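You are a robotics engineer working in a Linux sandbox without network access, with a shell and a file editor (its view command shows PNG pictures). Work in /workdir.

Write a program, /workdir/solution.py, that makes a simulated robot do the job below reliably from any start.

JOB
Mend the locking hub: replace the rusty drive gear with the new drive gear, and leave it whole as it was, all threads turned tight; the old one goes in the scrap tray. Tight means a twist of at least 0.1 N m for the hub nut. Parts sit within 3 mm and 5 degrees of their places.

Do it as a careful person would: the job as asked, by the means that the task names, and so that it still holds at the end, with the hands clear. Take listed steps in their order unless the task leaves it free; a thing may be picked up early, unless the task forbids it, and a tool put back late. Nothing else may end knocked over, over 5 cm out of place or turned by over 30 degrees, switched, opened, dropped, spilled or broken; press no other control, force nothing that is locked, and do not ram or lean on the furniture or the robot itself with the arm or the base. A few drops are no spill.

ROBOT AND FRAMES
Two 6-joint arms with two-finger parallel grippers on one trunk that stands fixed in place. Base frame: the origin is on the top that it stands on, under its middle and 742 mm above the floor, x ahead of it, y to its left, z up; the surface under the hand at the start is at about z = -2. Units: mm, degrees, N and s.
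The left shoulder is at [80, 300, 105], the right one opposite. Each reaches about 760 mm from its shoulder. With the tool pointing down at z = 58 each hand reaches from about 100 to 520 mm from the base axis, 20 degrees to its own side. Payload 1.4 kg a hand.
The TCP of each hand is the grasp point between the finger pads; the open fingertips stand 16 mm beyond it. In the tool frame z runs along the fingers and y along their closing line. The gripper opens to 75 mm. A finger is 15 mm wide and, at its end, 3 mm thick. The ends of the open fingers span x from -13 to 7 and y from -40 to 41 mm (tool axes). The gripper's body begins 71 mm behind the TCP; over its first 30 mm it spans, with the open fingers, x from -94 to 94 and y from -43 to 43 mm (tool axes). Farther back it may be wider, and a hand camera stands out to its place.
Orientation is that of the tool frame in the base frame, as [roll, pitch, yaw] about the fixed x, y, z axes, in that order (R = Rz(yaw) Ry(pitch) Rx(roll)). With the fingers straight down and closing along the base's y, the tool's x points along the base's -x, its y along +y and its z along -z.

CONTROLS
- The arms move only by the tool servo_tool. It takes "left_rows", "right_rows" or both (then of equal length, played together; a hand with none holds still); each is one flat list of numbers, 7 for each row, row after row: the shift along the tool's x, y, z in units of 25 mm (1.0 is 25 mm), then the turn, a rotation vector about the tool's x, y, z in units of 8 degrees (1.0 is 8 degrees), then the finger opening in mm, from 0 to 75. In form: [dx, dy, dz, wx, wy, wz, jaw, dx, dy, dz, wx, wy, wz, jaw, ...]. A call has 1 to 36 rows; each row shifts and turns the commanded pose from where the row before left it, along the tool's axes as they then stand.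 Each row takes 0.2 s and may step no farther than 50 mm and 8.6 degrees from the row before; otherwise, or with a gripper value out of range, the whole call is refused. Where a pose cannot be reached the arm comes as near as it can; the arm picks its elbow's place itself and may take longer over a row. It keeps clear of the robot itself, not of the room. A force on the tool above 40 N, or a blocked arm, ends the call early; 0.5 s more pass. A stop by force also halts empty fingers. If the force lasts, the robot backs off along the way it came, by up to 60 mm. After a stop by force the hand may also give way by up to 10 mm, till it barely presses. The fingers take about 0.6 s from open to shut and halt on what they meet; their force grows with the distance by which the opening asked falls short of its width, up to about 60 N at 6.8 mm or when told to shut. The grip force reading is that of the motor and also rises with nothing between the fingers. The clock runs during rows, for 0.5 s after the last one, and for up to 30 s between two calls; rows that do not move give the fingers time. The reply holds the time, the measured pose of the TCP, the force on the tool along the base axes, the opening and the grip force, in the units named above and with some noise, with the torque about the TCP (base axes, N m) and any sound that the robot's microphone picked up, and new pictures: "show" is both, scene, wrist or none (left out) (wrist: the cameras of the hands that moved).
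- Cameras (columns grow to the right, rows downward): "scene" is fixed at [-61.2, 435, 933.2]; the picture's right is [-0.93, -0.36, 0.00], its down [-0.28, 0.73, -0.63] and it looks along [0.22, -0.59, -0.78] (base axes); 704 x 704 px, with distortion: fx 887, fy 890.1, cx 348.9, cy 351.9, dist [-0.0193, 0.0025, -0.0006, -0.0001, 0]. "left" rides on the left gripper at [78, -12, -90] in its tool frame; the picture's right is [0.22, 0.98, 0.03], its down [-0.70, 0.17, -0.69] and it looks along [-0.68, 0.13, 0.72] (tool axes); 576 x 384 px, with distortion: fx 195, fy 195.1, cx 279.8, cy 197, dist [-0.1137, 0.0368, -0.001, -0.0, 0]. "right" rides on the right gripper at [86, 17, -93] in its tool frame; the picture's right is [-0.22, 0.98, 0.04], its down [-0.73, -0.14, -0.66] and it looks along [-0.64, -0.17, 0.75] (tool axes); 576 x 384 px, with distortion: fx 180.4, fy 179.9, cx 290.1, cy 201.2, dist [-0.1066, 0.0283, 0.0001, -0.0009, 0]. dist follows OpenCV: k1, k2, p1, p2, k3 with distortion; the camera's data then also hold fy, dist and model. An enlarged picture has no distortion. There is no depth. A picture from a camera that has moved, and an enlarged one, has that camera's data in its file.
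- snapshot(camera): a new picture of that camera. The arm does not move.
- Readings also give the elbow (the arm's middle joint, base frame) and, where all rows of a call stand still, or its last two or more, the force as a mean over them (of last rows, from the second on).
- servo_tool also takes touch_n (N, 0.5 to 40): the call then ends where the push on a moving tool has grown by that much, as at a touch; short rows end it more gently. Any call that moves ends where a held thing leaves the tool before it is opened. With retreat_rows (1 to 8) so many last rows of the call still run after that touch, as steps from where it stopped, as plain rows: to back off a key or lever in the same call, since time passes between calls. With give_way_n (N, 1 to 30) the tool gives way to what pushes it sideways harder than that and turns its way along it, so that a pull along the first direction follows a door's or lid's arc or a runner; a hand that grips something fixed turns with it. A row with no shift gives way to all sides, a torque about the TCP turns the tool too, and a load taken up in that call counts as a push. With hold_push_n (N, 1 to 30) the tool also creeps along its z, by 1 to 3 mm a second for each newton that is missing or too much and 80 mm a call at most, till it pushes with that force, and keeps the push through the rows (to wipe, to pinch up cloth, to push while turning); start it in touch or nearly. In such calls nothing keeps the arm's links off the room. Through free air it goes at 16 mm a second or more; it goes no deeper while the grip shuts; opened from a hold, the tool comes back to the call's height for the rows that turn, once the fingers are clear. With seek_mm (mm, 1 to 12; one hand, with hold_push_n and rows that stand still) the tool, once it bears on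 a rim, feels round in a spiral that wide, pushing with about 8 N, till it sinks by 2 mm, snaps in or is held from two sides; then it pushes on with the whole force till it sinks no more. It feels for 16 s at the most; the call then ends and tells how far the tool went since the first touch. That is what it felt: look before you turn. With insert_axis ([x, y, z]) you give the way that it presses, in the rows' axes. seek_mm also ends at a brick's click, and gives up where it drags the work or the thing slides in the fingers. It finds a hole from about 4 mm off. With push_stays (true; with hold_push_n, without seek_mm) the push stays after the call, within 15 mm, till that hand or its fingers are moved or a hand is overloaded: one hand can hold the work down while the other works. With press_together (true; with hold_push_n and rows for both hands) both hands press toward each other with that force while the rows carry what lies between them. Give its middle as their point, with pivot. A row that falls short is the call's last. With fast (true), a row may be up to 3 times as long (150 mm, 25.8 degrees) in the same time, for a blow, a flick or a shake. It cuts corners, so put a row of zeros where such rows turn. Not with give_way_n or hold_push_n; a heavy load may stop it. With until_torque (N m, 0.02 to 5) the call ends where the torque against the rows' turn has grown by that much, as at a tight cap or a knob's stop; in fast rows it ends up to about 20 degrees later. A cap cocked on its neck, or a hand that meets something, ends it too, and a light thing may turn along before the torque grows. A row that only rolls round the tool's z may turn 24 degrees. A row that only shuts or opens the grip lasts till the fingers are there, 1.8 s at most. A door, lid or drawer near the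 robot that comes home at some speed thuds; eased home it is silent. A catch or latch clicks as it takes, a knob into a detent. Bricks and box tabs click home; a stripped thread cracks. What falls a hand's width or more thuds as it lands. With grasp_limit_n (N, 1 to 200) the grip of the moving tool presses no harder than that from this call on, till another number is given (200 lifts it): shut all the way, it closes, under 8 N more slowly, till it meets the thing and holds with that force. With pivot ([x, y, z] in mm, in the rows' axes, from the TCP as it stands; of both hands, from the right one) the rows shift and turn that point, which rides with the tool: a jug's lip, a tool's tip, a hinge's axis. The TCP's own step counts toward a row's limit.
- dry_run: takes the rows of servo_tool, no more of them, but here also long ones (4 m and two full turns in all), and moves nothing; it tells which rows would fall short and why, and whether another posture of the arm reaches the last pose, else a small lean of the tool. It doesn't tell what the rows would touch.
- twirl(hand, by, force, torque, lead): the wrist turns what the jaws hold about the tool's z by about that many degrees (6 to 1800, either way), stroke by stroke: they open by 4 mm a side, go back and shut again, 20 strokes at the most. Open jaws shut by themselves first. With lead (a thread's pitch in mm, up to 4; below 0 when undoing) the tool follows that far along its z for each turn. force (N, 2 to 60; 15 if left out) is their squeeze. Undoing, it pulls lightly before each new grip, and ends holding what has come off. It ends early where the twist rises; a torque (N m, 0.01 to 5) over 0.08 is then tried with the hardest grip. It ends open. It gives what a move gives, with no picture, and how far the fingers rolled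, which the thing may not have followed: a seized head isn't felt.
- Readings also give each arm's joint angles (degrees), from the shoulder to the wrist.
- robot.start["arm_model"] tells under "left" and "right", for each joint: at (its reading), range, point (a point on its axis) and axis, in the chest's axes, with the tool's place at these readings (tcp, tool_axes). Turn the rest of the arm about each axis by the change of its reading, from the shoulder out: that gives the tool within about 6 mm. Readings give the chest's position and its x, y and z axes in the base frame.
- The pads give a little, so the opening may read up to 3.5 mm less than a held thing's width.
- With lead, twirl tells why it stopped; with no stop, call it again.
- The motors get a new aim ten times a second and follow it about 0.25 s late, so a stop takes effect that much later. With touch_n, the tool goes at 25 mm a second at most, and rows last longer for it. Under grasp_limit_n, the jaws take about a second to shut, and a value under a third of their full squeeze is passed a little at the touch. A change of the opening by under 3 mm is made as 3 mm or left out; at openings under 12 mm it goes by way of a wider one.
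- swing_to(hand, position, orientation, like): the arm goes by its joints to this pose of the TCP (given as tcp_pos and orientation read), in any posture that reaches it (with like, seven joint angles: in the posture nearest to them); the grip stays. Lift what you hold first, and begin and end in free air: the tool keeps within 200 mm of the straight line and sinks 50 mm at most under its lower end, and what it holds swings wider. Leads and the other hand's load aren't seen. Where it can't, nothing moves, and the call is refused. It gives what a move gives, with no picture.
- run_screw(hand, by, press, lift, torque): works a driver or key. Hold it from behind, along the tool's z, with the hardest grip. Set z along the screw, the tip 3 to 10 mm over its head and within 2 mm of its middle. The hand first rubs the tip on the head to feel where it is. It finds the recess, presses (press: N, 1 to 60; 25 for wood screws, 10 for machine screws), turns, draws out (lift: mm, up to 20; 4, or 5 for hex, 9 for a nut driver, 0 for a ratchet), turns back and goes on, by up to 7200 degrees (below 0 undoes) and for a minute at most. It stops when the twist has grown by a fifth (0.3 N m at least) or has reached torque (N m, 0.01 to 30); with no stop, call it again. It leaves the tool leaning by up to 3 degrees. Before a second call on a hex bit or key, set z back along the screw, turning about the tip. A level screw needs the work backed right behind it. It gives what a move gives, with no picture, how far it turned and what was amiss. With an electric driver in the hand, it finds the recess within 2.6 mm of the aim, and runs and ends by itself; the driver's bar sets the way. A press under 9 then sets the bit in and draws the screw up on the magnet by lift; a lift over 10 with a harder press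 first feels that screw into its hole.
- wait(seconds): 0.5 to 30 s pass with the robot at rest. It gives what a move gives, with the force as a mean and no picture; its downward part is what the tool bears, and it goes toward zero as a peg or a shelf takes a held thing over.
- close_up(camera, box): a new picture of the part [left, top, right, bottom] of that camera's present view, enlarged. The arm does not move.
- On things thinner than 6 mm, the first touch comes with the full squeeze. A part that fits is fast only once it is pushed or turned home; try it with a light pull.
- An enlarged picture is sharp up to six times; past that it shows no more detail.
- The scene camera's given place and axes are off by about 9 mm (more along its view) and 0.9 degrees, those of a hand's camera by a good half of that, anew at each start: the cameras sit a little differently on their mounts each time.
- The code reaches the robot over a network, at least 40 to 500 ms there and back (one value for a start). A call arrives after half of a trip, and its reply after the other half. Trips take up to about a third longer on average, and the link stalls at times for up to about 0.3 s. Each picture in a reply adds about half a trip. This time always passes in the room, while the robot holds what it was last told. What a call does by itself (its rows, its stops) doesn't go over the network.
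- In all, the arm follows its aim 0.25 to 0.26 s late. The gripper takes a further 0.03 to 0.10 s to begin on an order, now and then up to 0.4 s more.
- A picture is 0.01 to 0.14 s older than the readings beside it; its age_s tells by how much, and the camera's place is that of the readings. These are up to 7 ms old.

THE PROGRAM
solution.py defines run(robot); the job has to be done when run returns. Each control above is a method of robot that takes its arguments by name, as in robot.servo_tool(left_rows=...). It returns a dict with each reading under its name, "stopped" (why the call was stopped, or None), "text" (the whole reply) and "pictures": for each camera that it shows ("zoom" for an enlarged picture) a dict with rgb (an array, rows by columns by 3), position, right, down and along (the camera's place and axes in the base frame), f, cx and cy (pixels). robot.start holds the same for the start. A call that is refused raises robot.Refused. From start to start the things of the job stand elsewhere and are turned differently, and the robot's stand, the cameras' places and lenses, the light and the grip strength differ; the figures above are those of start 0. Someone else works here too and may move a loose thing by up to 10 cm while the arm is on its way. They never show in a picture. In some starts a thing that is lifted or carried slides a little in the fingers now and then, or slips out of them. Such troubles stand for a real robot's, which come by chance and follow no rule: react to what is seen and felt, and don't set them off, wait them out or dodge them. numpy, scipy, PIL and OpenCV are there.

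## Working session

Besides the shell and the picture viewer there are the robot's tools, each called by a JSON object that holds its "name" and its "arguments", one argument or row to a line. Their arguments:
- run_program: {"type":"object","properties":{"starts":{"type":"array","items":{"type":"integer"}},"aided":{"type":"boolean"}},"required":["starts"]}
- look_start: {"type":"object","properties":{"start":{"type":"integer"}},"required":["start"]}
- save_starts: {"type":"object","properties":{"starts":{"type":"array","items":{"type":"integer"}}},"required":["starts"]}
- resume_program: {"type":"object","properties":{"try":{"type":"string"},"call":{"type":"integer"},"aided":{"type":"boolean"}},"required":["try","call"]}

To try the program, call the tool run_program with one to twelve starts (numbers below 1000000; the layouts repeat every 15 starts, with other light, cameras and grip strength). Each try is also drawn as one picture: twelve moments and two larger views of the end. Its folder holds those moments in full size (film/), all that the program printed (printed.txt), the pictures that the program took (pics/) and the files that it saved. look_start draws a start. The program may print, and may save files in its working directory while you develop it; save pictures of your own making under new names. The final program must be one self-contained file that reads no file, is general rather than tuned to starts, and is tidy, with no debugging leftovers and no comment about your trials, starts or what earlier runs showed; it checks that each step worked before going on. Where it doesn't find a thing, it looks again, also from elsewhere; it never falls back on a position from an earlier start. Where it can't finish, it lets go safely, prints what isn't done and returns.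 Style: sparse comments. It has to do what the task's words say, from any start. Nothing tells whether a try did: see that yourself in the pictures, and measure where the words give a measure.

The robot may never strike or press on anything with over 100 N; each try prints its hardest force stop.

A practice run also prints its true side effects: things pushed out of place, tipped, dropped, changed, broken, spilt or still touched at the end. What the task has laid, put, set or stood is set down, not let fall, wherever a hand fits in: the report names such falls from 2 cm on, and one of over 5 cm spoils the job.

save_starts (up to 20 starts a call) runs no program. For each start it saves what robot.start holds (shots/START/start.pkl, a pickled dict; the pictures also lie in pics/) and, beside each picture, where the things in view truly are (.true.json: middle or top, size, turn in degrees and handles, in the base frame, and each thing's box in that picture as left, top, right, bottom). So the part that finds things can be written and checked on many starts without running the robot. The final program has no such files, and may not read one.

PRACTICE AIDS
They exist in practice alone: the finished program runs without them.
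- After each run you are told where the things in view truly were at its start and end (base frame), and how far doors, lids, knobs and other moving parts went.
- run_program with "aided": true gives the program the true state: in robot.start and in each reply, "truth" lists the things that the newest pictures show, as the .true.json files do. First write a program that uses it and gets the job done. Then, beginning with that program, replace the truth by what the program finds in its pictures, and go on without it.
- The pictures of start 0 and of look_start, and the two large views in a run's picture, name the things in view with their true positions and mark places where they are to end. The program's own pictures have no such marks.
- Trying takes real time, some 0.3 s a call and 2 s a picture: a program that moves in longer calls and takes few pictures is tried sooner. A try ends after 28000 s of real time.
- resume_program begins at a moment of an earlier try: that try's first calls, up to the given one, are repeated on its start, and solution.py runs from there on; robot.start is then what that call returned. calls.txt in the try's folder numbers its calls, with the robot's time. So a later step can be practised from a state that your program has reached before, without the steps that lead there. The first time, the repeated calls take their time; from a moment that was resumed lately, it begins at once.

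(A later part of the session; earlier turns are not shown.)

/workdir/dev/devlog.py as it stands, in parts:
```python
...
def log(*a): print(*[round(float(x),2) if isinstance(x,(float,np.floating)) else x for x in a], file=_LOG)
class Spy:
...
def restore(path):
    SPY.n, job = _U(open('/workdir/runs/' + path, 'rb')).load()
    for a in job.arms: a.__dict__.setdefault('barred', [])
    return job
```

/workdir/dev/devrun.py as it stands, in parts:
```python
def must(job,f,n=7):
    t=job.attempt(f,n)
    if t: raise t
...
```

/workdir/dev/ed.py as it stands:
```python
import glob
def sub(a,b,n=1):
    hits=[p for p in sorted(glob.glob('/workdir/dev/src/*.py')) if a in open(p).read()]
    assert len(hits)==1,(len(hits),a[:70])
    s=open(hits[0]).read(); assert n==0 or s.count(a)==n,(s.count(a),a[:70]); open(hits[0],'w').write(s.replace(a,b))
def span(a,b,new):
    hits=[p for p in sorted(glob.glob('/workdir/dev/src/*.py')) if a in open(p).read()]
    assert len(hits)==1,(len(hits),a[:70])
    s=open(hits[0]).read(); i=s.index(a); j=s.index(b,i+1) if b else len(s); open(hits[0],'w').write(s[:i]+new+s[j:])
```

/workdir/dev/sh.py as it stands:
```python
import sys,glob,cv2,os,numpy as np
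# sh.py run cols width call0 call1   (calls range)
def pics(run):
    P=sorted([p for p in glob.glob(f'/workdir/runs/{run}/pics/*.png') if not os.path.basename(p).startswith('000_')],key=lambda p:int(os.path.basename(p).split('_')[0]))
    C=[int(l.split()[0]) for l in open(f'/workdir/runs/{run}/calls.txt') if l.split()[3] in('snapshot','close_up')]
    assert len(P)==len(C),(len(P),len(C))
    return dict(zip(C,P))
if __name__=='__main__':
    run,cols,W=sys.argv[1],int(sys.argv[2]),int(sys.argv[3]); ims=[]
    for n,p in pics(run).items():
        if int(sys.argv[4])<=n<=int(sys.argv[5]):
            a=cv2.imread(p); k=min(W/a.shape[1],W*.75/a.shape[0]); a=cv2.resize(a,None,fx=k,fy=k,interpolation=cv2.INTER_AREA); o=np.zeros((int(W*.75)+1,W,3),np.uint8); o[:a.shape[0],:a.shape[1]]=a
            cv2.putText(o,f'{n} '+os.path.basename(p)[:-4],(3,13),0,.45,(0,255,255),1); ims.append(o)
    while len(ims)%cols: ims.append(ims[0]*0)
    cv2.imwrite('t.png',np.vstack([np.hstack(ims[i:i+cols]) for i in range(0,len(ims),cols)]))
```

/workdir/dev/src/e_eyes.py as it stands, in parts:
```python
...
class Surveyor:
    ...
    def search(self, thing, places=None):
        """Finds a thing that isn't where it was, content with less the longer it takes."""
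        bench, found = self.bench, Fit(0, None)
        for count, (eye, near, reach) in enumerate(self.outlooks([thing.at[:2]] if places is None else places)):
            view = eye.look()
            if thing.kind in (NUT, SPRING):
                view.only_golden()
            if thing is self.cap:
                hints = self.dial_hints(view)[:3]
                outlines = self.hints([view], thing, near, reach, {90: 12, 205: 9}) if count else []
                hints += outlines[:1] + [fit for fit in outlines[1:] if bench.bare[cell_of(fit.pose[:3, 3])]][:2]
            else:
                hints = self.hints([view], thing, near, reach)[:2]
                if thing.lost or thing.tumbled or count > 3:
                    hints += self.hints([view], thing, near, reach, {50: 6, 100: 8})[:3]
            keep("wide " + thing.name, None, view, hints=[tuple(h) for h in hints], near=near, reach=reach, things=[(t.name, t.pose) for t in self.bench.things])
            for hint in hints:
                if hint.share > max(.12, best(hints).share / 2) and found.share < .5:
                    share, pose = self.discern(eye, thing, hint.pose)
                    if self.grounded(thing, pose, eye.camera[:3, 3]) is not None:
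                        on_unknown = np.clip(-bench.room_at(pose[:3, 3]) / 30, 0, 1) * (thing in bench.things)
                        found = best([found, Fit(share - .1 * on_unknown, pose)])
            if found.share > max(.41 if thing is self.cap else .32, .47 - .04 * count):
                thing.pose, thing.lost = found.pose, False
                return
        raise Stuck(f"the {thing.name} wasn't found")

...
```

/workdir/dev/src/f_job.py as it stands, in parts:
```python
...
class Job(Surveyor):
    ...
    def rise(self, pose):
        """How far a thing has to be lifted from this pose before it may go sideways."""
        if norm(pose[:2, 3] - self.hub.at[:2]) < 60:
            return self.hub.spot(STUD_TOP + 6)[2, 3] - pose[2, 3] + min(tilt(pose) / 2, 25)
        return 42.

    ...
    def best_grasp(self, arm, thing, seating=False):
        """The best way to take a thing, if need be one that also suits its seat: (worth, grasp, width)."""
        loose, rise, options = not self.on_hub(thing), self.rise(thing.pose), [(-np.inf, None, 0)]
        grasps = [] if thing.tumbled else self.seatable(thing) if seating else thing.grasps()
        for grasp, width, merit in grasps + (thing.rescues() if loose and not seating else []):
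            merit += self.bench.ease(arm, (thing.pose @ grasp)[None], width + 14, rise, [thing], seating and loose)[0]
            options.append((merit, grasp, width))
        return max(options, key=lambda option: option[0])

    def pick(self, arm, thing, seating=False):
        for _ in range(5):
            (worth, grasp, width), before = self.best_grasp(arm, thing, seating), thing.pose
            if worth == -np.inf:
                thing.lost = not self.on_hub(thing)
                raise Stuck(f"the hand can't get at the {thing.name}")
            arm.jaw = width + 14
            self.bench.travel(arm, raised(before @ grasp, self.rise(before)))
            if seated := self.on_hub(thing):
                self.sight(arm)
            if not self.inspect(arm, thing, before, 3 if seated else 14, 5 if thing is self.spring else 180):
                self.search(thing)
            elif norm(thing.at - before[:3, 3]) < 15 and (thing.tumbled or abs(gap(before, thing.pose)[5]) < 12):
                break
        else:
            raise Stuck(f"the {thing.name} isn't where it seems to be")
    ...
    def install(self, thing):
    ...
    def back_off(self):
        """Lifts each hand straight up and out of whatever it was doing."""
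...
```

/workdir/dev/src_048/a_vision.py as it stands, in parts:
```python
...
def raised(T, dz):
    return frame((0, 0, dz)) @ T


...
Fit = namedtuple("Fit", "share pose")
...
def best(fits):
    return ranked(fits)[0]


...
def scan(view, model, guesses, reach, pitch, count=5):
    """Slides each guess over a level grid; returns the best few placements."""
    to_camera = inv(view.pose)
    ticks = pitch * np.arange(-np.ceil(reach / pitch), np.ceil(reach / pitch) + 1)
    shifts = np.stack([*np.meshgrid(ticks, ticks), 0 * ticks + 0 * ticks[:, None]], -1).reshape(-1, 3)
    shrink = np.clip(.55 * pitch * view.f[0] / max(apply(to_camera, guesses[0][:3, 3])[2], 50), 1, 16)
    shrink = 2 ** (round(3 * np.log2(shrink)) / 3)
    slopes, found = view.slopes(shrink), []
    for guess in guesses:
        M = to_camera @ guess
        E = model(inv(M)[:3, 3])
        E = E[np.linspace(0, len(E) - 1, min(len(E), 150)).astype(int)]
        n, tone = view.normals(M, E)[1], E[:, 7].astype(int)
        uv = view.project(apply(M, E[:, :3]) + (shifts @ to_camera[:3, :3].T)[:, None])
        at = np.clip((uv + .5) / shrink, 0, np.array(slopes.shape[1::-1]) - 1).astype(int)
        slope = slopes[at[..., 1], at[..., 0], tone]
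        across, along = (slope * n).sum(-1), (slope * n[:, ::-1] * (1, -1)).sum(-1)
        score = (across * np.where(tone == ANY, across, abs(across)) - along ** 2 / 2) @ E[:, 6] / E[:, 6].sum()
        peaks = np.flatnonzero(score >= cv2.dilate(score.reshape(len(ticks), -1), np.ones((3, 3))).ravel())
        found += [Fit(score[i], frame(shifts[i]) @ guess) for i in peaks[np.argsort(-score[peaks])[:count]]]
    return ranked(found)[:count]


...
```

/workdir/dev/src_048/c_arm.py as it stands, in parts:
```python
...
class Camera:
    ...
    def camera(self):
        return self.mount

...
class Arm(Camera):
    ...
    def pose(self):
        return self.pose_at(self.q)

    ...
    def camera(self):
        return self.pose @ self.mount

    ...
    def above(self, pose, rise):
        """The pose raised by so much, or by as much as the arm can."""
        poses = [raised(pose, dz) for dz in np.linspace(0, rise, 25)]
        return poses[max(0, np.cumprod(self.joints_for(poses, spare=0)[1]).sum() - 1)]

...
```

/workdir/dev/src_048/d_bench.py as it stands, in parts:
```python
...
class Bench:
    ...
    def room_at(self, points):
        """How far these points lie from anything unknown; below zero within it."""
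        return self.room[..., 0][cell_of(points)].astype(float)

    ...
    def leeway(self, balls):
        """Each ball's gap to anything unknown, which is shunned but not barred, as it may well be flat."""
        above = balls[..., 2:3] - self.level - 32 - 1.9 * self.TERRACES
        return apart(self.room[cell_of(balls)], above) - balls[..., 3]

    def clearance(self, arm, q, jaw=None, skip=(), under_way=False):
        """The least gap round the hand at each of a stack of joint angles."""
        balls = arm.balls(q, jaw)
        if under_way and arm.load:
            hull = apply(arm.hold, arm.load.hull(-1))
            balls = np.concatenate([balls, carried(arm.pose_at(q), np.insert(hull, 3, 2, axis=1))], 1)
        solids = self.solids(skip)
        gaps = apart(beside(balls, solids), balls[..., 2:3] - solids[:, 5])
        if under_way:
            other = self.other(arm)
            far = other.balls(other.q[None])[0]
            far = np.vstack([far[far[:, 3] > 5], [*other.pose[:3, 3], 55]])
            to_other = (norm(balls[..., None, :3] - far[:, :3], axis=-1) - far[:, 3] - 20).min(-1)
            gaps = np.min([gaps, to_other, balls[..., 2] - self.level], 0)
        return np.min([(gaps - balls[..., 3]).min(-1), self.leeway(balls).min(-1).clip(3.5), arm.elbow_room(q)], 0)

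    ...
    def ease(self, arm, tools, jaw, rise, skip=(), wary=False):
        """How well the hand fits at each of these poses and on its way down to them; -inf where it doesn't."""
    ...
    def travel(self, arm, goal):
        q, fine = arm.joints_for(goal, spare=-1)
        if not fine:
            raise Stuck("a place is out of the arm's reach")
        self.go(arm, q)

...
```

```bash
cd /workdir/dev; cat > e3.py <<'E'
from ed import *
sub('''                        on_unknown = np.clip(-bench.room_at(pose[:3, 3]) / 30, 0, 1) * (thing in bench.things)
                        found = best([found, Fit(share - .1 * on_unknown, pose)])
''','''                        clutter = bench.clutter(eye.camera[:3, 3], pose[:3, 3]) * (thing in bench.things)
                        found = best([found, Fit(share - .15 * clutter, pose)])
''')
sub('''    def clearance(self, arm, q''','''    def clutter(self, eye, point):
        """From 0 to 1: how deep the line of sight to a point runs through anything unknown."""
        return np.clip(-self.leeway(np.linspace([*eye, 0], [*point, 0], 30)).min() / 50, 0, 1)

    def clearance(self, arm, q''')
sub('''- along ** 2 / 2) @ E[:, 6] / E[:, 6].sum()''','''- along ** 2 / 2) @ (E[:, 6] / E[:, 6].sum())''')
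sub('''            merit += self.bench.ease(arm, (thing.pose @ grasp)[None], width + 14, rise, [thing], seating and loose)[0]
            options.append((merit, grasp, width))
''','''            tool = (thing.pose @ grasp)[None]
            for height in (rise, rise / 2)[:1 + (loose and not seating)]:
                worth = self.bench.ease(arm, tool, width + 14, height, [thing], seating and loose)[0]
                options.append((merit + worth - 3 * (rise - height), grasp, width))
''')
sub('''            self.bench.travel(arm, raised(before @ grasp, self.rise(before)))''','''            self.bench.travel(arm, arm.above(before @ grasp, self.rise(before)))''')
E
python3 e3.py; cat > x_172.py <<'E'
def run(robot):
    global SPY
    SPY=Spy(robot); job=restore('052_start172/state100.pkl')
    try:
        job.back_off(); must(job,lambda:job.install(job.cap),4)
    except Exception:
        log(traceback.format_exc()); print(traceback.format_exc()[-200:])
E
./mk None 99 x_172.py
```

```text
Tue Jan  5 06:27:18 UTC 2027
```

{"name": "resume_program", "arguments": {
  "try": "052_start172",
  "call": 376,
  "aided": true
}}

```text
start 172: the program ran to its end; ended at 918 s after 103 calls; force stops 0; side effects: none; picture: runs/053_start172/film.png
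truly, at the start (base frame, mm): new drive gear middle [52.0, 112.0, 6.0], turned -116.0 degrees; hub cap middle [191.0, -65.0, 87.0], turned -90.0 degrees; hub nut middle [220.0, -65.0, 110.0], turned 106.0 degrees; hub nut middle [163.0, -32.0, 111.0], turned 30.0 degrees; hub nut middle [163.0, -98.0, 112.0], turned -115.0 degrees; scrap top [167.0, -488.0, -1.0], turned -96.0 degrees; leaflet middle [445.0, -171.0, 136.0], turned -102.0 degrees; brake cleaner can middle [554.0, 438.0, 92.0], turned -104.0 degrees; brake cleaner can cap middle [554.0, 438.0, 183.0], turned -104.0 degrees; washer rest middle [283.0, 98.0, 8.0], turned -116.0 degrees; scrap tray middle [167.0, -488.0, 8.0], turned -96.0 degrees; wheel studs box middle [536.0, -609.0, 21.0], turned -126.0 degrees; oxygen sensor box middle [797.0, 466.0, 26.0], turned 84.0 degrees
truly, at the end (base frame, mm): new drive gear middle [52.0, 112.0, 6.0], turned -116.0 degrees; hub cap middle [191.0, -66.0, 87.0], turned -90.0 degrees; hub nut middle [269.0, -226.0, 1.0], turned -111.0 degrees; hub nut middle [320.0, -451.0, 1.0], turned 118.0 degrees; scrap top [169.0, -503.0, -1.0], turned -100.0 degrees; washer rest middle [283.0, 98.0, 8.0], turned -116.0 degrees; leaflet middle [445.0, -171.0, 136.0], turned -102.0 degrees; brake cleaner can cap middle [554.0, 438.0, 183.0], turned -104.0 degrees; brake cleaner can middle [554.0, 438.0, 92.0], turned -104.0 degrees
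```

```bash
cd /workdir/dev; grep -v '^   #' ../runs/053_start172/log.txt | cut -c1-190; grep -n '!!' ../runs/053_start172/log.txt | cut -c1-300
```

```text
discern cap right 0.29 [ 353.78 -339.4    29.12] [ 355.41 -340.02   23.17] 91.17 ('T', [148.0, -309.0, 22.0], -153.0, 90)
discern cap right 0.25 [783.22  97.54  38.23] [796.62  92.47  44.28] 156.21 ('T', [148.0, -309.0, 22.0], -153.0, 90)
discern cap right 0.23 [ 400.28 -208.46   34.31] [ 412.2  -210.12   30.02] 90.86 ('T', [148.0, -309.0, 22.0], -153.0, 90)
discern cap right 0.23 [ 364.68 -339.21   38.23] [ 362.5  -334.65   46.62] 137.52 ('T', [148.0, -309.0, 22.0], -153.0, 90)
discern cap right 0.41 [ 672.12 -441.51   38.23] [ 682.36 -443.44   44.61] 154.21 ('T', [148.0, -309.0, 22.0], -153.0, 90)
discern cap right 0.2 [ 405.61 -216.26   29.12] [ 415.6  -215.59   29.86] 85.14 ('T', [148.0, -309.0, 22.0], -153.0, 90)
discern cap right 0.27 [ 363.47 -339.34   38.23] [ 363.27 -337.     45.46] 137.51 ('T', [148.0, -309.0, 22.0], -153.0, 90)
discern cap right 0.14 [ 181.31 -353.8    38.23] [ 172.48 -375.17   27.66] 114.2 ('T', [148.0, -309.0, 22.0], -153.0, 90)
discern cap right 0.12 [ 255.46 -470.84   70.23] [ 265.51 -451.74   65.73] 158.88 ('T', [148.0, -309.0, 22.0], -153.0, 90)
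discern cap right 0.56 [ 144.04 -308.84   29.12] [ 145.76 -310.55   29.33] 89.4 ('T', [148.0, -309.0, 22.0], -153.0, 90)
inspect cap right 0.61 [ 1.88 -2.02 -6.87 -1.08  0.19 -0.59]
inspect cap right 0.62 [-0.21  0.26 -0.35 -0.16 -0.39 -0.01]
picked cap 19.9 20.67
inspect cap right 0.63 [-0.4  -0.21  0.67 -0.1   0.09  0.33]
park cap [ 314.39 -605.26] 0
inspect cap right 0.65 [ 0.02 -0.11  0.01 -0.03 -0.1  -0.04]
lowered -2.11
discern cap right 0.26 [ 367.75 -680.34   29.12] [ 353.6  -690.42   36.32] 111.89 ('T', [337.0, -620.0, 30.0], 158.0, 0)
discern cap right 0.63 [ 324.29 -617.1    34.31] [ 323.74 -615.96   35.64] 1.25 ('T', [337.0, -620.0, 30.0], 158.0, 0)
inspect cap right 0.59 [ 1.06 -0.79 -1.08 -0.16 -0.07  0.18]
inspect cap right 0.56 [ 0.1   0.44  0.22  0.16 -0.1  -0.19]
picked cap 12.2 12.4
inspect cap right 0.62 [-0.46  1.28  0.96  0.28  0.55  0.26]
behold right 0.92 0.91 [-0.49  0.47 -0.66  0.02  0.08 -0.01]
inspect cap right 0.61 [-1.48  1.24 -4.83  1.06  1.19  0.13]
over seat [-0.64 -7.77 66.65 -0.15  0.16 -0.11] ('T', [190.0, -72.0, 154.0], -90.0, 0)
behold right 0.93 0.91 [ 0.92 -0.17  0.57  0.11 -0.06 -0.12]
inspect cap right 0.62 [ 0.02  0.23 -0.16  0.08  0.02 -0.06]
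over seat [-1.42 -0.86 67.26 -0.58  0.3   0.09] ('T', [189.0, -65.0, 154.0], -90.0, 1)
behold right 0.91 0.91 [ 0.92 -0.54  0.17  0.03 -0.09 -0.13]
inspect cap right 0.62 [ 0.01  0.   -0.   -0.01 -0.   -0.01]
over seat [-0.47  0.85 68.33 -0.12  0.02  0.07] ('T', [190.0, -64.0, 155.0], -90.0, 0)
lowered -0.58
behold right 0.84 0.81 [-0.9  -0.06 -0.25 -0.23  0.07  0.08]
inspect cap right 0.58 [ 0.05 -0.52  0.15  0.1   0.03 -0.01]
seated [ 0.05 -0.52  0.15  0.1   0.03 -0.01] ('T', [191.0, -66.0, 87.0], -90.0, 0)
35:   #405 se r 3  t=818 p=155.5,-311.4,97.9 o=176.8,-31.6,119.7 F=-0.2,-0.5,-2.5 T=-0.03,-0.02,0.02 j=19.9 g=52.4 !!  right hand out of reach, approached as far as the arm can: row 1 (row 1: joint 4 at its end (1 is at the shoulder); short by 3.0 mm and 0.0 degrees)
```

```bash
cd /workdir/dev; ./rel; rm -rf src_054; cp -r src src_054; python3 -m pyflakes ../solution.py 2>&1 | head
```

```text
/workdir/solution.py 1971 lines; longest 120 []
python3.13: No module named pyflakes
```

{"name": "run_program", "arguments": {
  "starts": [6000,6001,6002,6003,6004,6005,6006,6007,6008,6009]
}}

```text
start 6000: the program ran to its end; ended at 2077 s after 1067 calls; force stops 0; side effects: none; picture: runs/054_start6000/film.png
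truly, at the start (base frame, mm): new drive gear middle [131.0, -8.0, 8.0], turned -134.0 degrees; hub cap middle [184.0, -167.0, 83.0], turned -95.0 degrees; hub nut middle [211.0, -169.0, 106.0], turned -41.0 degrees; hub nut middle [161.0, -134.0, 105.0], turned -137.0 degrees; hub nut middle [156.0, -195.0, 105.0], turned -49.0 degrees; scrap top [239.0, -418.0, 2.0], turned -100.0 degrees; brake cleaner can middle [576.0, 336.0, 91.0], turned -70.0 degrees; leaflet middle [492.0, -107.0, 128.0], turned -90.0 degrees; scrap tray middle [239.0, -418.0, 13.0], turned -100.0 degrees; washer rest middle [306.0, -22.0, 10.0], turned -119.0 degrees; oxygen sensor box middle [787.0, 283.0, 27.0], turned 107.0 degrees
truly, at the end (base frame, mm): new drive gear middle [176.0, -166.0, 64.0], turned 115.0 degrees; hub cap middle [184.0, -166.0, 83.0], turned -95.0 degrees; hub nut middle [211.0, -169.0, 104.0], turned -6.0 degrees; hub nut middle [161.0, -134.0, 104.0], turned 21.0 degrees; hub nut middle [156.0, -195.0, 104.0], turned -134.0 degrees; rusty drive gear middle [253.0, -433.0, 12.0], turned -94.0 degrees; scrap top [239.0, -418.0, 2.0], turned -100.0 degrees; scrap tray middle [239.0, -418.0, 13.0], turned -100.0 degrees; brake cleaner can cap middle [576.0, 336.0, 179.0], turned -70.0 degrees; brake cleaner can middle [576.0, 336.0, 91.0], turned -70.0 degrees; leaflet middle [492.0, -107.0, 128.0], turned -90.0 degrees; washer rest middle [306.0, -22.0, 10.0], turned -119.0 degrees
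Nut 1 is tight at 0.32 N m.
Nut 2 is tight at 0.32 N m.
Nut 3 is tight at 0.30 N m.
The hub is mended and the rusty gear is in the scrap tray.

start 6001: the program ran to its end; ended at 1996 s after 1108 calls; force stops 0; side effects: none; picture: runs/054_start6001/film.png
truly, at the start (base frame, mm): new drive gear middle [203.0, -135.0, 6.0], turned 111.0 degrees; hub cap middle [134.0, 50.0, 86.0], turned 82.0 degrees; hub nut middle [105.0, 54.0, 109.0], turned 142.0 degrees; hub nut middle [156.0, 14.0, 107.0], turned 82.0 degrees; hub nut middle [165.0, 78.0, 108.0], turned -47.0 degrees; scrap top [250.0, 434.0, -1.0], turned 105.0 degrees; scrap tray middle [250.0, 434.0, 9.0], turned 105.0 degrees; washer rest middle [9.0, -175.0, 8.0], turned 32.0 degrees
truly, at the end (base frame, mm): hub cap middle [134.0, 49.0, 86.0], turned 82.0 degrees; hub nut middle [156.0, 14.0, 107.0], turned 2.0 degrees; hub nut middle [165.0, 78.0, 107.0], turned 14.0 degrees; rusty drive gear middle [228.0, 415.0, 10.0], turned -145.0 degrees; scrap top [250.0, 434.0, -1.0], turned 105.0 degrees; scrap tray middle [250.0, 434.0, 9.0], turned 105.0 degrees; washer rest middle [9.0, -175.0, 8.0], turned 32.0 degrees
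Nut 1 is tight at 0.32 N m.
Nut 2 is tight at 0.30 N m.
Nut 3 is tight at 0.32 N m.
The hub is mended and the rusty gear is in the scrap tray.

start 6002: the program ran to its end; ended at 1974 s after 974 calls; force stops 0; side effects: none; picture: runs/054_start6002/film.png
truly, at the start (base frame, mm): new drive gear middle [160.0, 332.0, 6.0], turned -132.0 degrees; hub cap middle [207.0, 119.0, 87.0], turned -94.0 degrees; hub nut middle [237.0, 117.0, 111.0], turned 12.0 degrees; hub nut middle [182.0, 154.0, 110.0], turned 168.0 degrees; hub nut middle [177.0, 88.0, 110.0], turned 126.0 degrees; scrap top [167.0, -122.0, -1.0], turned -132.0 degrees; washer rest middle [323.0, 320.0, 8.0], turned -101.0 degrees; leaflet middle [479.0, 114.0, 138.0], turned -94.0 degrees; wheel studs box middle [575.0, -390.0, 21.0], turned -93.0 degrees; scrap tray middle [167.0, -122.0, 9.0], turned -132.0 degrees; headlamp bulb box middle [757.0, -342.0, 46.0], turned 135.0 degrees; headlamp bulb box middle [755.0, -497.0, 46.0], turned 144.0 degrees
truly, at the end (base frame, mm): bronze washer middle [199.0, 120.0, 54.0], turned -94.0 degrees; hub cap middle [207.0, 119.0, 87.0], turned -94.0 degrees; hub nut middle [237.0, 117.0, 109.0], turned -144.0 degrees; hub nut middle [182.0, 154.0, 110.0], turned 69.0 degrees; hub nut middle [177.0, 88.0, 109.0], turned -158.0 degrees; rusty drive gear middle [158.0, -102.0, 10.0], turned -135.0 degrees; scrap top [167.0, -122.0, -1.0], turned -132.0 degrees; washer rest middle [323.0, 320.0, 8.0], turned -101.0 degrees; scrap tray middle [167.0, -122.0, 9.0], turned -132.0 degrees; leaflet middle [479.0, 114.0, 138.0], turned -94.0 degrees; wheel studs box middle [575.0, -390.0, 21.0], turned -93.0 degrees
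Nut 1 is tight at 0.32 N m.
Nut 2 is tight at 0.32 N m.
Nut 3 is tight at 0.32 N m.
The hub is mended and the rusty gear is in the scrap tray.

start 6003: the program ran to its end; ended at 2044 s after 1008 calls; force stops 0; side effects: none; picture: runs/054_start6003/film.png
truly, at the start (base frame, mm): new drive gear middle [-31.0, 105.0, 8.0], turned -101.0 degrees; hub cap middle [173.0, -36.0, 92.0], turned -80.0 degrees; hub nut middle [204.0, -31.0, 117.0], turned 115.0 degrees; hub nut middle [139.0, -7.0, 117.0], turned 3.0 degrees; hub nut middle [151.0, -75.0, 116.0], turned 11.0 degrees; scrap top [267.0, -374.0, 0.0], turned -35.0 degrees; scrap tray middle [267.0, -374.0, 10.0], turned -35.0 degrees; washer rest middle [237.0, 207.0, 10.0], turned -111.0 degrees; brake cleaner can middle [455.0, 524.0, 95.0], turned -26.0 degrees; brake cleaner can cap middle [455.0, 524.0, 188.0], turned -26.0 degrees; leaflet middle [471.0, 7.0, 127.0], turned -76.0 degrees; wheel studs box middle [656.0, -433.0, 21.0], turned -66.0 degrees
truly, at the end (base frame, mm): new drive gear middle [164.0, -38.0, 71.0], turned -170.0 degrees; hub cap middle [173.0, -36.0, 92.0], turned -81.0 degrees; hub nut middle [204.0, -31.0, 115.0], turned -64.0 degrees; hub nut middle [139.0, -7.0, 115.0], turned -108.0 degrees; hub nut middle [151.0, -75.0, 115.0], turned -55.0 degrees; rusty drive gear middle [252.0, -398.0, 12.0], turned -88.0 degrees; scrap top [267.0, -374.0, 0.0], turned -35.0 degrees; scrap tray middle [267.0, -374.0, 11.0], turned -35.0 degrees; washer rest middle [237.0, 207.0, 10.0], turned -111.0 degrees; leaflet middle [471.0, 7.0, 127.0], turned -76.0 degrees
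Nut 1 is tight at 0.30 N m.
Nut 2 is tight at 0.31 N m.
Nut 3 is tight at 0.31 N m.
The hub is mended and the rusty gear is in the scrap tray.

start 6004: the program ran to its end; ended at 1848 s after 1110 calls; force stops 0; side effects: none; picture: runs/054_start6004/film.png
truly, at the start (base frame, mm): new drive gear middle [145.0, 40.0, 7.0], turned -103.0 degrees; hub cap middle [153.0, -127.0, 92.0], turned -95.0 degrees; hub nut middle [184.0, -130.0, 118.0], turned -153.0 degrees; hub nut middle [128.0, -90.0, 116.0], turned 78.0 degrees; hub nut middle [121.0, -159.0, 115.0], turned -95.0 degrees; scrap top [117.0, -516.0, 0.0], turned -86.0 degrees; leaflet middle [435.0, -210.0, 136.0], turned -93.0 degrees; brake cleaner can middle [557.0, 425.0, 96.0], turned -106.0 degrees; brake cleaner can cap middle [557.0, 425.0, 189.0], turned -106.0 degrees; scrap tray middle [117.0, -516.0, 10.0], turned -86.0 degrees; washer rest middle [273.0, 19.0, 10.0], turned -118.0 degrees; wheel studs box middle [429.0, -666.0, 21.0], turned -86.0 degrees; oxygen sensor box middle [791.0, 308.0, 25.0], turned 13.0 degrees
truly, at the end (base frame, mm): new drive gear middle [144.0, -126.0, 71.0], turned -65.0 degrees; hub cap middle [153.0, -127.0, 92.0], turned -95.0 degrees; hub nut middle [184.0, -130.0, 115.0], turned 10.0 degrees; hub nut middle [128.0, -90.0, 115.0], turned -30.0 degrees; hub nut middle [121.0, -159.0, 115.0], turned -69.0 degrees; rusty drive gear middle [138.0, -512.0, 11.0], turned 107.0 degrees; scrap top [117.0, -516.0, 0.0], turned -86.0 degrees; scrap tray middle [117.0, -516.0, 10.0], turned -86.0 degrees; leaflet middle [435.0, -210.0, 136.0], turned -93.0 degrees; brake cleaner can cap middle [557.0, 425.0, 189.0], turned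 -106.0 degrees; brake cleaner can middle [557.0, 425.0, 96.0], turned -106.0 degrees; wheel studs box middle [429.0, -666.0, 21.0], turned -86.0 degrees; washer rest middle [273.0, 19.0, 10.0], turned -118.0 degrees
Nut 1 is tight at 0.30 N m.
Nut 2 is tight at 0.31 N m.
Nut 3 is tight at 0.40 N m.
The hub is mended and the rusty gear is in the scrap tray.

start 6005: the program ran to its end; ended at 2057 s after 1078 calls; force stops 0; side effects: none; picture: runs/054_start6005/film.png
truly, at the start (base frame, mm): new drive gear middle [146.0, 47.0, 0.0], turned -63.0 degrees; hub cap middle [183.0, -156.0, 76.0], turned -88.0 degrees; hub nut middle [211.0, -155.0, 98.0], turned -167.0 degrees; hub nut middle [156.0, -126.0, 99.0], turned 77.0 degrees; hub nut middle [158.0, -188.0, 97.0], turned -88.0 degrees; scrap top [288.0, -534.0, -6.0], turned -51.0 degrees; brake cleaner can middle [563.0, 375.0, 96.0], turned -51.0 degrees; brake cleaner can cap middle [563.0, 375.0, 195.0], turned -51.0 degrees; leaflet middle [478.0, -140.0, 130.0], turned -91.0 degrees; scrap tray middle [288.0, -534.0, 5.0], turned -51.0 degrees; washer rest middle [280.0, 38.0, 2.0], turned -117.0 degrees; oxygen sensor box middle [742.0, 426.0, 19.0], turned 100.0 degrees
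truly, at the end (base frame, mm): new drive gear middle [175.0, -157.0, 57.0], turned -118.0 degrees; hub cap middle [183.0, -156.0, 76.0], turned -88.0 degrees; hub nut middle [211.0, -155.0, 97.0], turned 163.0 degrees; hub nut middle [156.0, -126.0, 97.0], turned -115.0 degrees; hub nut middle [158.0, -188.0, 97.0], turned 164.0 degrees; rusty drive gear middle [263.0, -546.0, 5.0], turned -110.0 degrees; scrap top [289.0, -535.0, -6.0], turned -51.0 degrees; scrap tray middle [289.0, -535.0, 5.0], turned -51.0 degrees; brake cleaner can middle [563.0, 375.0, 96.0], turned -51.0 degrees; leaflet middle [478.0, -140.0, 130.0], turned -91.0 degrees; washer rest middle [280.0, 38.0, 2.0], turned -117.0 degrees
Nut 1 is tight at 0.33 N m.
Nut 2 is tight at 0.31 N m.
Nut 3 is tight at 0.30 N m.
The hub is mended and the rusty gear is in the scrap tray.

start 6006: the program ran to its end; ended at 3391 s after 1247 calls; force stops 0; side effects: lh spring on the floor; picture: runs/054_start6006/film.png
truly, at the start (base frame, mm): new drive gear middle [263.0, -11.0, 9.0], turned 129.0 degrees; hub cap middle [96.0, 95.0, 87.0], turned 82.0 degrees; hub nut middle [68.0, 100.0, 110.0], turned -45.0 degrees; hub nut middle [118.0, 60.0, 108.0], turned 82.0 degrees; hub nut middle [127.0, 123.0, 108.0], turned 82.0 degrees; scrap top [227.0, 474.0, 3.0], turned 138.0 degrees; scrap tray middle [227.0, 474.0, 13.0], turned 138.0 degrees
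truly, at the end (base frame, mm): bronze washer middle [105.0, 94.0, 55.0], turned 82.0 degrees; new drive gear middle [263.0, -11.0, 9.0], turned 129.0 degrees; hub cap middle [135.0, -89.0, 32.0], turned 61.0 degrees; hub nut middle [316.0, 357.0, 4.0], turned -176.0 degrees; hub nut middle [255.0, 238.0, 4.0], turned 71.0 degrees; hub nut middle [277.0, 82.0, 4.0], turned -36.0 degrees; rusty drive gear middle [105.0, 94.0, 68.0], turned 112.0 degrees; scrap top [227.0, 474.0, 3.0], turned 138.0 degrees; scrap tray middle [227.0, 474.0, 13.0], turned 138.0 degrees
Stopped: the spring wasn't found. Not done: taking the spring out; putting the rusty gear in the scrap tray; fitting the new gear; putting the spring back; putting the cap back; tightening nut 1; tightening nut 2; tightening nut 3; taking the hands clear

start 6007: the program ran to its end; ended at 2267 s after 1129 calls; force stops 0; side effects: none; picture: runs/054_start6007/film.png
truly, at the start (base frame, mm): new drive gear middle [52.0, 112.0, 6.0], turned -116.0 degrees; hub cap middle [191.0, -65.0, 87.0], turned -90.0 degrees; hub nut middle [220.0, -65.0, 110.0], turned 106.0 degrees; hub nut middle [163.0, -32.0, 111.0], turned 30.0 degrees; hub nut middle [163.0, -98.0, 112.0], turned -115.0 degrees; scrap top [167.0, -488.0, -1.0], turned -96.0 degrees; leaflet middle [445.0, -171.0, 136.0], turned -102.0 degrees; brake cleaner can middle [554.0, 438.0, 92.0], turned -104.0 degrees; brake cleaner can cap middle [554.0, 438.0, 183.0], turned -104.0 degrees; washer rest middle [283.0, 98.0, 8.0], turned -116.0 degrees; scrap tray middle [167.0, -488.0, 8.0], turned -96.0 degrees; wheel studs box middle [536.0, -609.0, 21.0], turned -126.0 degrees; oxygen sensor box middle [797.0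, 466.0, 26.0], turned 84.0 degrees
truly, at the end (base frame, mm): new drive gear middle [182.0, -65.0, 67.0], turned -119.0 degrees; hub cap middle [191.0, -65.0, 87.0], turned -90.0 degrees; hub nut middle [163.0, -32.0, 110.0], turned -157.0 degrees; hub nut middle [163.0, -98.0, 110.0], turned -162.0 degrees; rusty drive gear middle [130.0, -490.0, 10.0], turned 107.0 degrees; scrap top [167.0, -488.0, -1.0], turned -96.0 degrees; scrap tray middle [167.0, -488.0, 8.0], turned -96.0 degrees; brake cleaner can cap middle [554.0, 438.0, 183.0], turned -104.0 degrees; brake cleaner can middle [554.0, 438.0, 92.0], turned -104.0 degrees; washer rest middle [283.0, 98.0, 8.0], turned -115.0 degrees; wheel studs box middle [536.0, -609.0, 21.0], turned -126.0 degrees
Nut 1 is tight at 0.32 N m.
Nut 2 is tight at 0.30 N m.
Nut 3 is tight at 0.30 N m.
The hub is mended and the rusty gear is in the scrap tray.

start 6008: the program ran to its end; ended at 290 s after 167 calls; force stops 0; side effects: none; picture: runs/054_start6008/film.png
truly, at the start (base frame, mm): new drive gear middle [-17.0, 118.0, 1.0], turned -81.0 degrees; hub cap middle [192.0, -42.0, 74.0], turned -78.0 degrees; hub nut middle [218.0, -36.0, 96.0], turned -144.0 degrees; hub nut middle [161.0, -18.0, 96.0], turned -6.0 degrees; hub nut middle [173.0, -76.0, 97.0], turned -97.0 degrees; scrap top [194.0, -428.0, -5.0], turned -91.0 degrees; washer rest middle [275.0, 204.0, 3.0], turned 148.0 degrees; brake cleaner can middle [476.0, 548.0, 93.0], turned -84.0 degrees; scrap tray middle [194.0, -428.0, 5.0], turned -91.0 degrees; brake cleaner can cap middle [476.0, 548.0, 189.0], turned -84.0 degrees; leaflet middle [490.0, 26.0, 124.0], turned -92.0 degrees; wheel studs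 box middle [676.0, -455.0, 18.0], turned -55.0 degrees
truly, at the end (base frame, mm): new drive gear middle [-23.0, 119.0, 1.0], turned -64.0 degrees; hub cap middle [192.0, -42.0, 74.0], turned -78.0 degrees; hub nut middle [218.0, -36.0, 96.0], turned -144.0 degrees; hub nut middle [161.0, -18.0, 96.0], turned -6.0 degrees; hub nut middle [173.0, -76.0, 97.0], turned -97.0 degrees; scrap top [194.0, -428.0, -5.0], turned -91.0 degrees; scrap tray middle [194.0, -428.0, 5.0], turned -91.0 degrees; washer rest middle [275.0, 204.0, 3.0], turned 148.0 degrees; leaflet middle [490.0, 26.0, 124.0], turned -92.0 degrees
Stopped: the fingers missed the new gear. Not done: bringing the new gear within reach; undoing nut 1; undoing nut 2; undoing nut 3; taking the cap off; taking the spring out; putting the rusty gear in the scrap tray; fitting the new gear; putting the spring back; putting the cap back; tightening nut 1; tightening nut 2; tightening nut 3; taking the hands clear

start 6009: the program ran to its end; ended at 2088 s after 1125 calls; force stops 0; side effects: none; picture: runs/054_start6009/film.png
truly, at the start (base frame, mm): new drive gear middle [133.0, -9.0, 2.0], turned -100.0 degrees; hub cap middle [190.0, -121.0, 76.0], turned -87.0 degrees; hub nut middle [216.0, -120.0, 98.0], turned -147.0 degrees; hub nut middle [163.0, -93.0, 96.0], turned -87.0 degrees; hub nut middle [166.0, -153.0, 97.0], turned -124.0 degrees; scrap top [274.0, -542.0, -3.0], turned -124.0 degrees; leaflet middle [480.0, -166.0, 123.0], turned -78.0 degrees; brake cleaner can middle [564.0, 396.0, 98.0], turned -29.0 degrees; brake cleaner can cap middle [564.0, 396.0, 198.0], turned -29.0 degrees; washer rest middle [279.0, 115.0, 4.0], turned -109.0 degrees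; scrap tray middle [274.0, -542.0, 7.0], turned -124.0 degrees; oxygen sensor box middle [767.0, 442.0, 24.0], turned 86.0 degrees; wheel studs box middle [613.0, -656.0, 16.0], turned -100.0 degrees
truly, at the end (base frame, mm): new drive gear middle [182.0, -122.0, 58.0], turned -177.0 degrees; hub cap middle [189.0, -121.0, 76.0], turned -87.0 degrees; hub nut middle [216.0, -120.0, 96.0], turned -55.0 degrees; hub nut middle [163.0, -93.0, 96.0], turned 147.0 degrees; hub nut middle [166.0, -153.0, 96.0], turned -163.0 degrees; rusty drive gear middle [258.0, -526.0, 7.0], turned -112.0 degrees; scrap top [274.0, -542.0, -3.0], turned -124.0 degrees; scrap tray middle [274.0, -542.0, 7.0], turned -124.0 degrees; brake cleaner can cap middle [564.0, 396.0, 198.0], turned -29.0 degrees; brake cleaner can middle [564.0, 396.0, 98.0], turned -29.0 degrees; washer rest middle [279.0, 115.0, 4.0], turned -109.0 degrees; leaflet middle [555.0, -163.0, 123.0], turned -83.0 degrees
Nut 1 is tight at 0.30 N m.
Nut 2 is tight at 0.31 N m.
Nut 3 is tight at 0.34 N m.
The hub is mended and the rusty gear is in the scrap tray.
```

```bash
cd /workdir/dev; cat > cl <<'E'
#!/bin/bash
awk -v a=$2 -v b=$3 '$1>=a && $1<=b {c=substr($4,2,1); if(c=="e")printf " %s:%.0f",$1,$2; else printf "%s", c}' /workdir/runs/$1/calls.txt | fold -w 220; echo
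E
chmod +x cl; ./cl 054_start6008 60 170; ./cl 054_start6006 290 520; python3 sh.py 054_start6008 4 380 66 115
```

```text
 60:107lll 64:112ll 67:127nl 70:136 71:140l 73:141 74:142 75:143l 77:144 78:146 79:147 80:148 81:149 82:149 83:153 84:163 85:164 86:169l 88:171 89:172l 91:173 92:174 93:175 94:176 95:178 96:179 97:182 98:187 99:188l 101:
191l 103:192 104:193 105:194l 107:195 108:197 109:198 110:199 111:200 112:201 113:204 114:209 115:210l 117:212 118:213 119:214l 121:215 122:217 123:218 124:219 125:220 126:221 127:224 128:229 129:235l 131:236 132:237l 13
4:239 135:240 136:241 137:242 138:243 139:244 140:247 141:252 142:253l 144:255 145:256 146:257l 148:258 149:258 150:260 151:265 152:267l 154:268 155:269 156:270l 158:272 159:273 160:274 161:275 162:276 163:277 164:281 16
5:281 166:283 167:290
 290:572 291:573 292:575l 294:584 295:588lll 299:592l 301:595 302:596 303:598 304:599 305:601 306:606 307:607 308:612l 310:614 311:616 312:618 313:623 314:624 315:629l 317:631 318:633 319:635 320:640 321:641 322:646l 324
:648 325:650 326:651 327:656 328:658 329:662l 331:664 332:666 333:668 334:673 335:674 336:679l 338:681 339:682 340:685 341:690 342:691 343:695l 345:698 346:699 347:701 348:706 349:708 350:712l 352:714 353:716 354:718 355
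:723 356:724 357:729l 359:731 360:732 361:735 362:740 363:742 364:743 365:745 366:749l 368:751 369:753 370:755 371:760 372:762 373:764 374:765 375:770l 377:772 378:773 379:775 380:780 381:782 382:784 383:785 384:789l 386
:792 387:793 388:794 389:799 390:801 391:803l 393:811n 395:818nl 398:821 399:823 400:824 401:826 402:828 403:829 404:831 405:832 406:834l 408:842lll 412:848l 414:850 415:852 416:854 417:858 418:859 419:863l 421:865 422:8
67 423:869 424:872 425:874 426:878l 428:880 429:881 430:883 431:887 432:889 433:892l 435:895 436:896 437:898 438:902 439:904 440:907l 442:909 443:911 444:913 445:917 446:918 447:923l 449:925 450:926 451:928 452:930 453:9
35 454:937 455:941l 457:943 458:945 459:946 460:948 461:953 462:955 463:959l 465:961 466:963 467:964 468:966 469:971 470:972 471:976l 473:979 474:980 475:982 476:984 477:989 478:990 479:994l 481:997 482:998 483:1000 484:
1002 485:1007 486:1008 487:1014l 489:1016 490:1018 491:1019 492:1021 493:1027 494:1029 495:1031 496:1032 497:1037l 499:1039 500:1041 501:1043 502:1049 503:1051 504:1052 505:1054 506:1059l 508:1061 509:1062 510:1064 511:1
070 512:1072 513:1074l 515:1084nl 518:1087 519:1089 520:1090
```

View /workdir/dev/t.png

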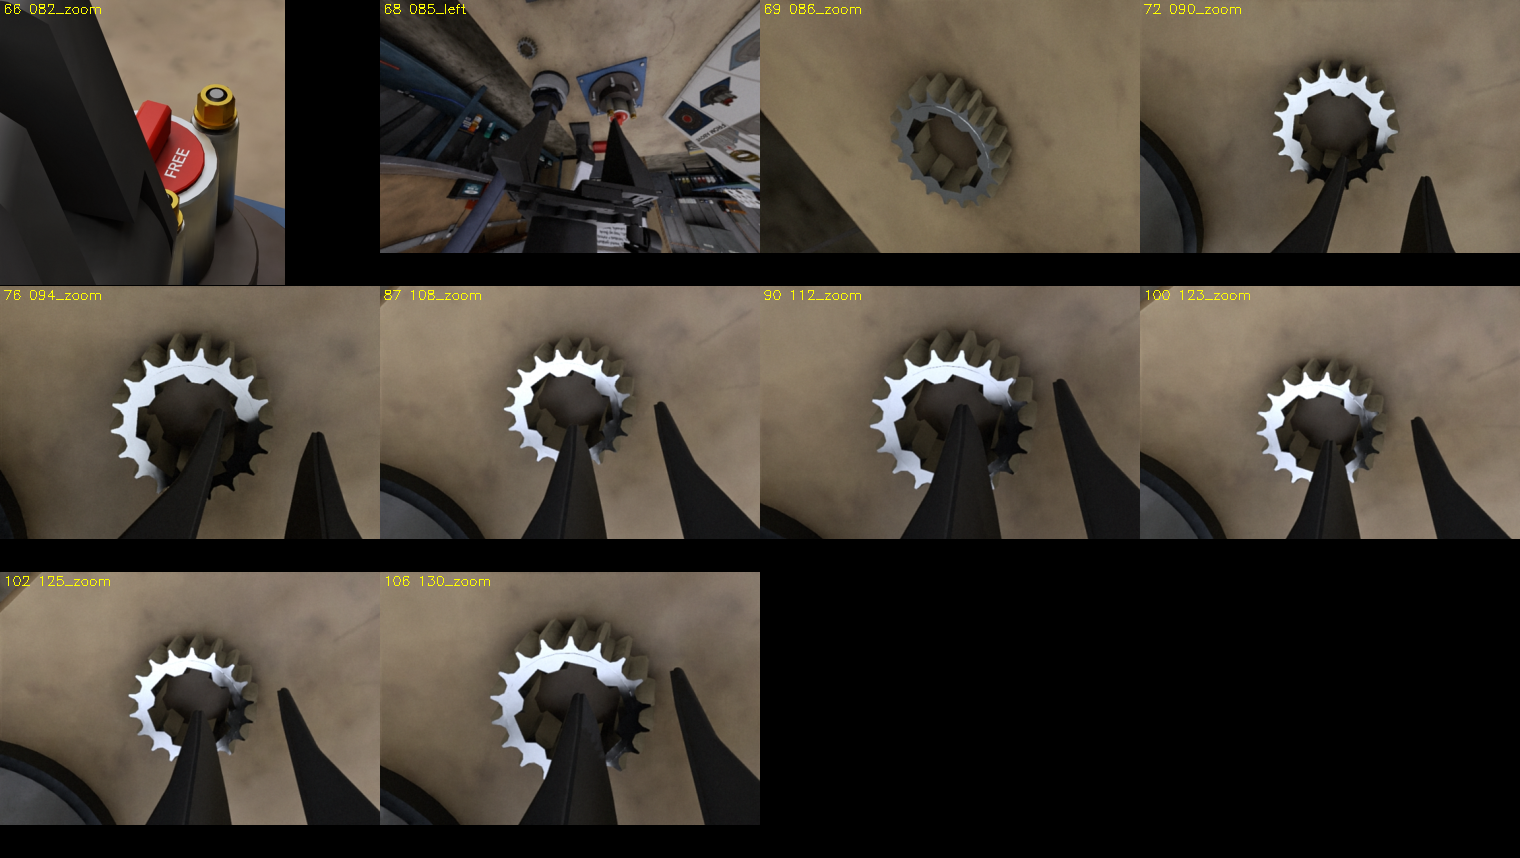

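```bash
cd /workdir/dev; grep -H -E '^picked .* (8|3)$' ../runs/*/log.txt | cut -c9-; grep -H "fingers missed" ../runs/0[45]*/log.txt | cut -c9-100; ./cl 054_start6006 520 700; ./mk None 2
```

```text
035_start12/log.txt:picked spring 5.7 3
045_start131/log.txt:TROUBLE Stuck('the fingers missed the cap') [('install', 1711), ('fetch
 520:1090 521:1092 522:1094 523:1095 524:1097 525:1098 526:1100l 528:1104lll 532:1109l 534:1112 535:1113 536:1114 537:1118 538:1119l 540:1124nl 543:1128 544:1130 545:1131 546:1133 547:1135 548:1136 549:1138 550:1140l 552
:1144lll 556:1148 557:1149 558:1151l 560:1153 561:1155 562:1156 563:1158 564:1161l 566:1170nlll 571:1181nlll 576:1194nlll 581:1211 582:1217nllnlll 590:1237nllll 596:1260nlll 601:1276nll 605:1288nll 609:1305nlll 614:1323n
lll 619:1339nlll 624:1354 625:1361n 627:1369n 629:1377nl 632:1391nlll 637:1414 638:1416 639:1418lnll 644:1427nl 647:1436nlll 652:1453 653:1459nllnll 660:1474 661:1481lnlll 667:1493nlll 672:1506nll 676:1521 677:1527nllnll
l 685:1548nllll 691:1572nll 695:1585nll 699:1597n
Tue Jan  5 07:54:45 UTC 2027
```

{"name": "run_program", "arguments": {
  "starts": [6008],
  "aided": true
}}

```text
start 6008: the program ran to its end; ended at 276 s after 152 calls; force stops 0; side effects: none; picture: runs/055_start6008/film.png
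truly, at the start (base frame, mm): new drive gear middle [-17.0, 118.0, 1.0], turned -81.0 degrees; hub cap middle [192.0, -42.0, 74.0], turned -78.0 degrees; hub nut middle [218.0, -36.0, 96.0], turned -144.0 degrees; hub nut middle [161.0, -18.0, 96.0], turned -6.0 degrees; hub nut middle [173.0, -76.0, 97.0], turned -97.0 degrees; scrap top [194.0, -428.0, -5.0], turned -91.0 degrees; washer rest middle [275.0, 204.0, 3.0], turned 148.0 degrees; brake cleaner can middle [476.0, 548.0, 93.0], turned -84.0 degrees; scrap tray middle [194.0, -428.0, 5.0], turned -91.0 degrees; brake cleaner can cap middle [476.0, 548.0, 189.0], turned -84.0 degrees; leaflet middle [490.0, 26.0, 124.0], turned -92.0 degrees; wheel studs box middle [676.0, -455.0, 18.0], turned -55.0 degrees
truly, at the end (base frame, mm): new drive gear middle [332.0, 23.0, 1.0], turned 66.0 degrees; hub cap middle [192.0, -42.0, 74.0], turned -78.0 degrees; hub nut middle [218.0, -36.0, 96.0], turned -144.0 degrees; hub nut middle [161.0, -18.0, 96.0], turned -6.0 degrees; hub nut middle [173.0, -76.0, 97.0], turned -97.0 degrees; scrap top [194.0, -428.0, -5.0], turned -91.0 degrees; leaflet middle [490.0, 26.0, 124.0], turned -92.0 degrees; washer rest middle [275.0, 204.0, 3.0], turned 148.0 degrees; scrap tray middle [194.0, -428.0, 5.0], turned -91.0 degrees
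```

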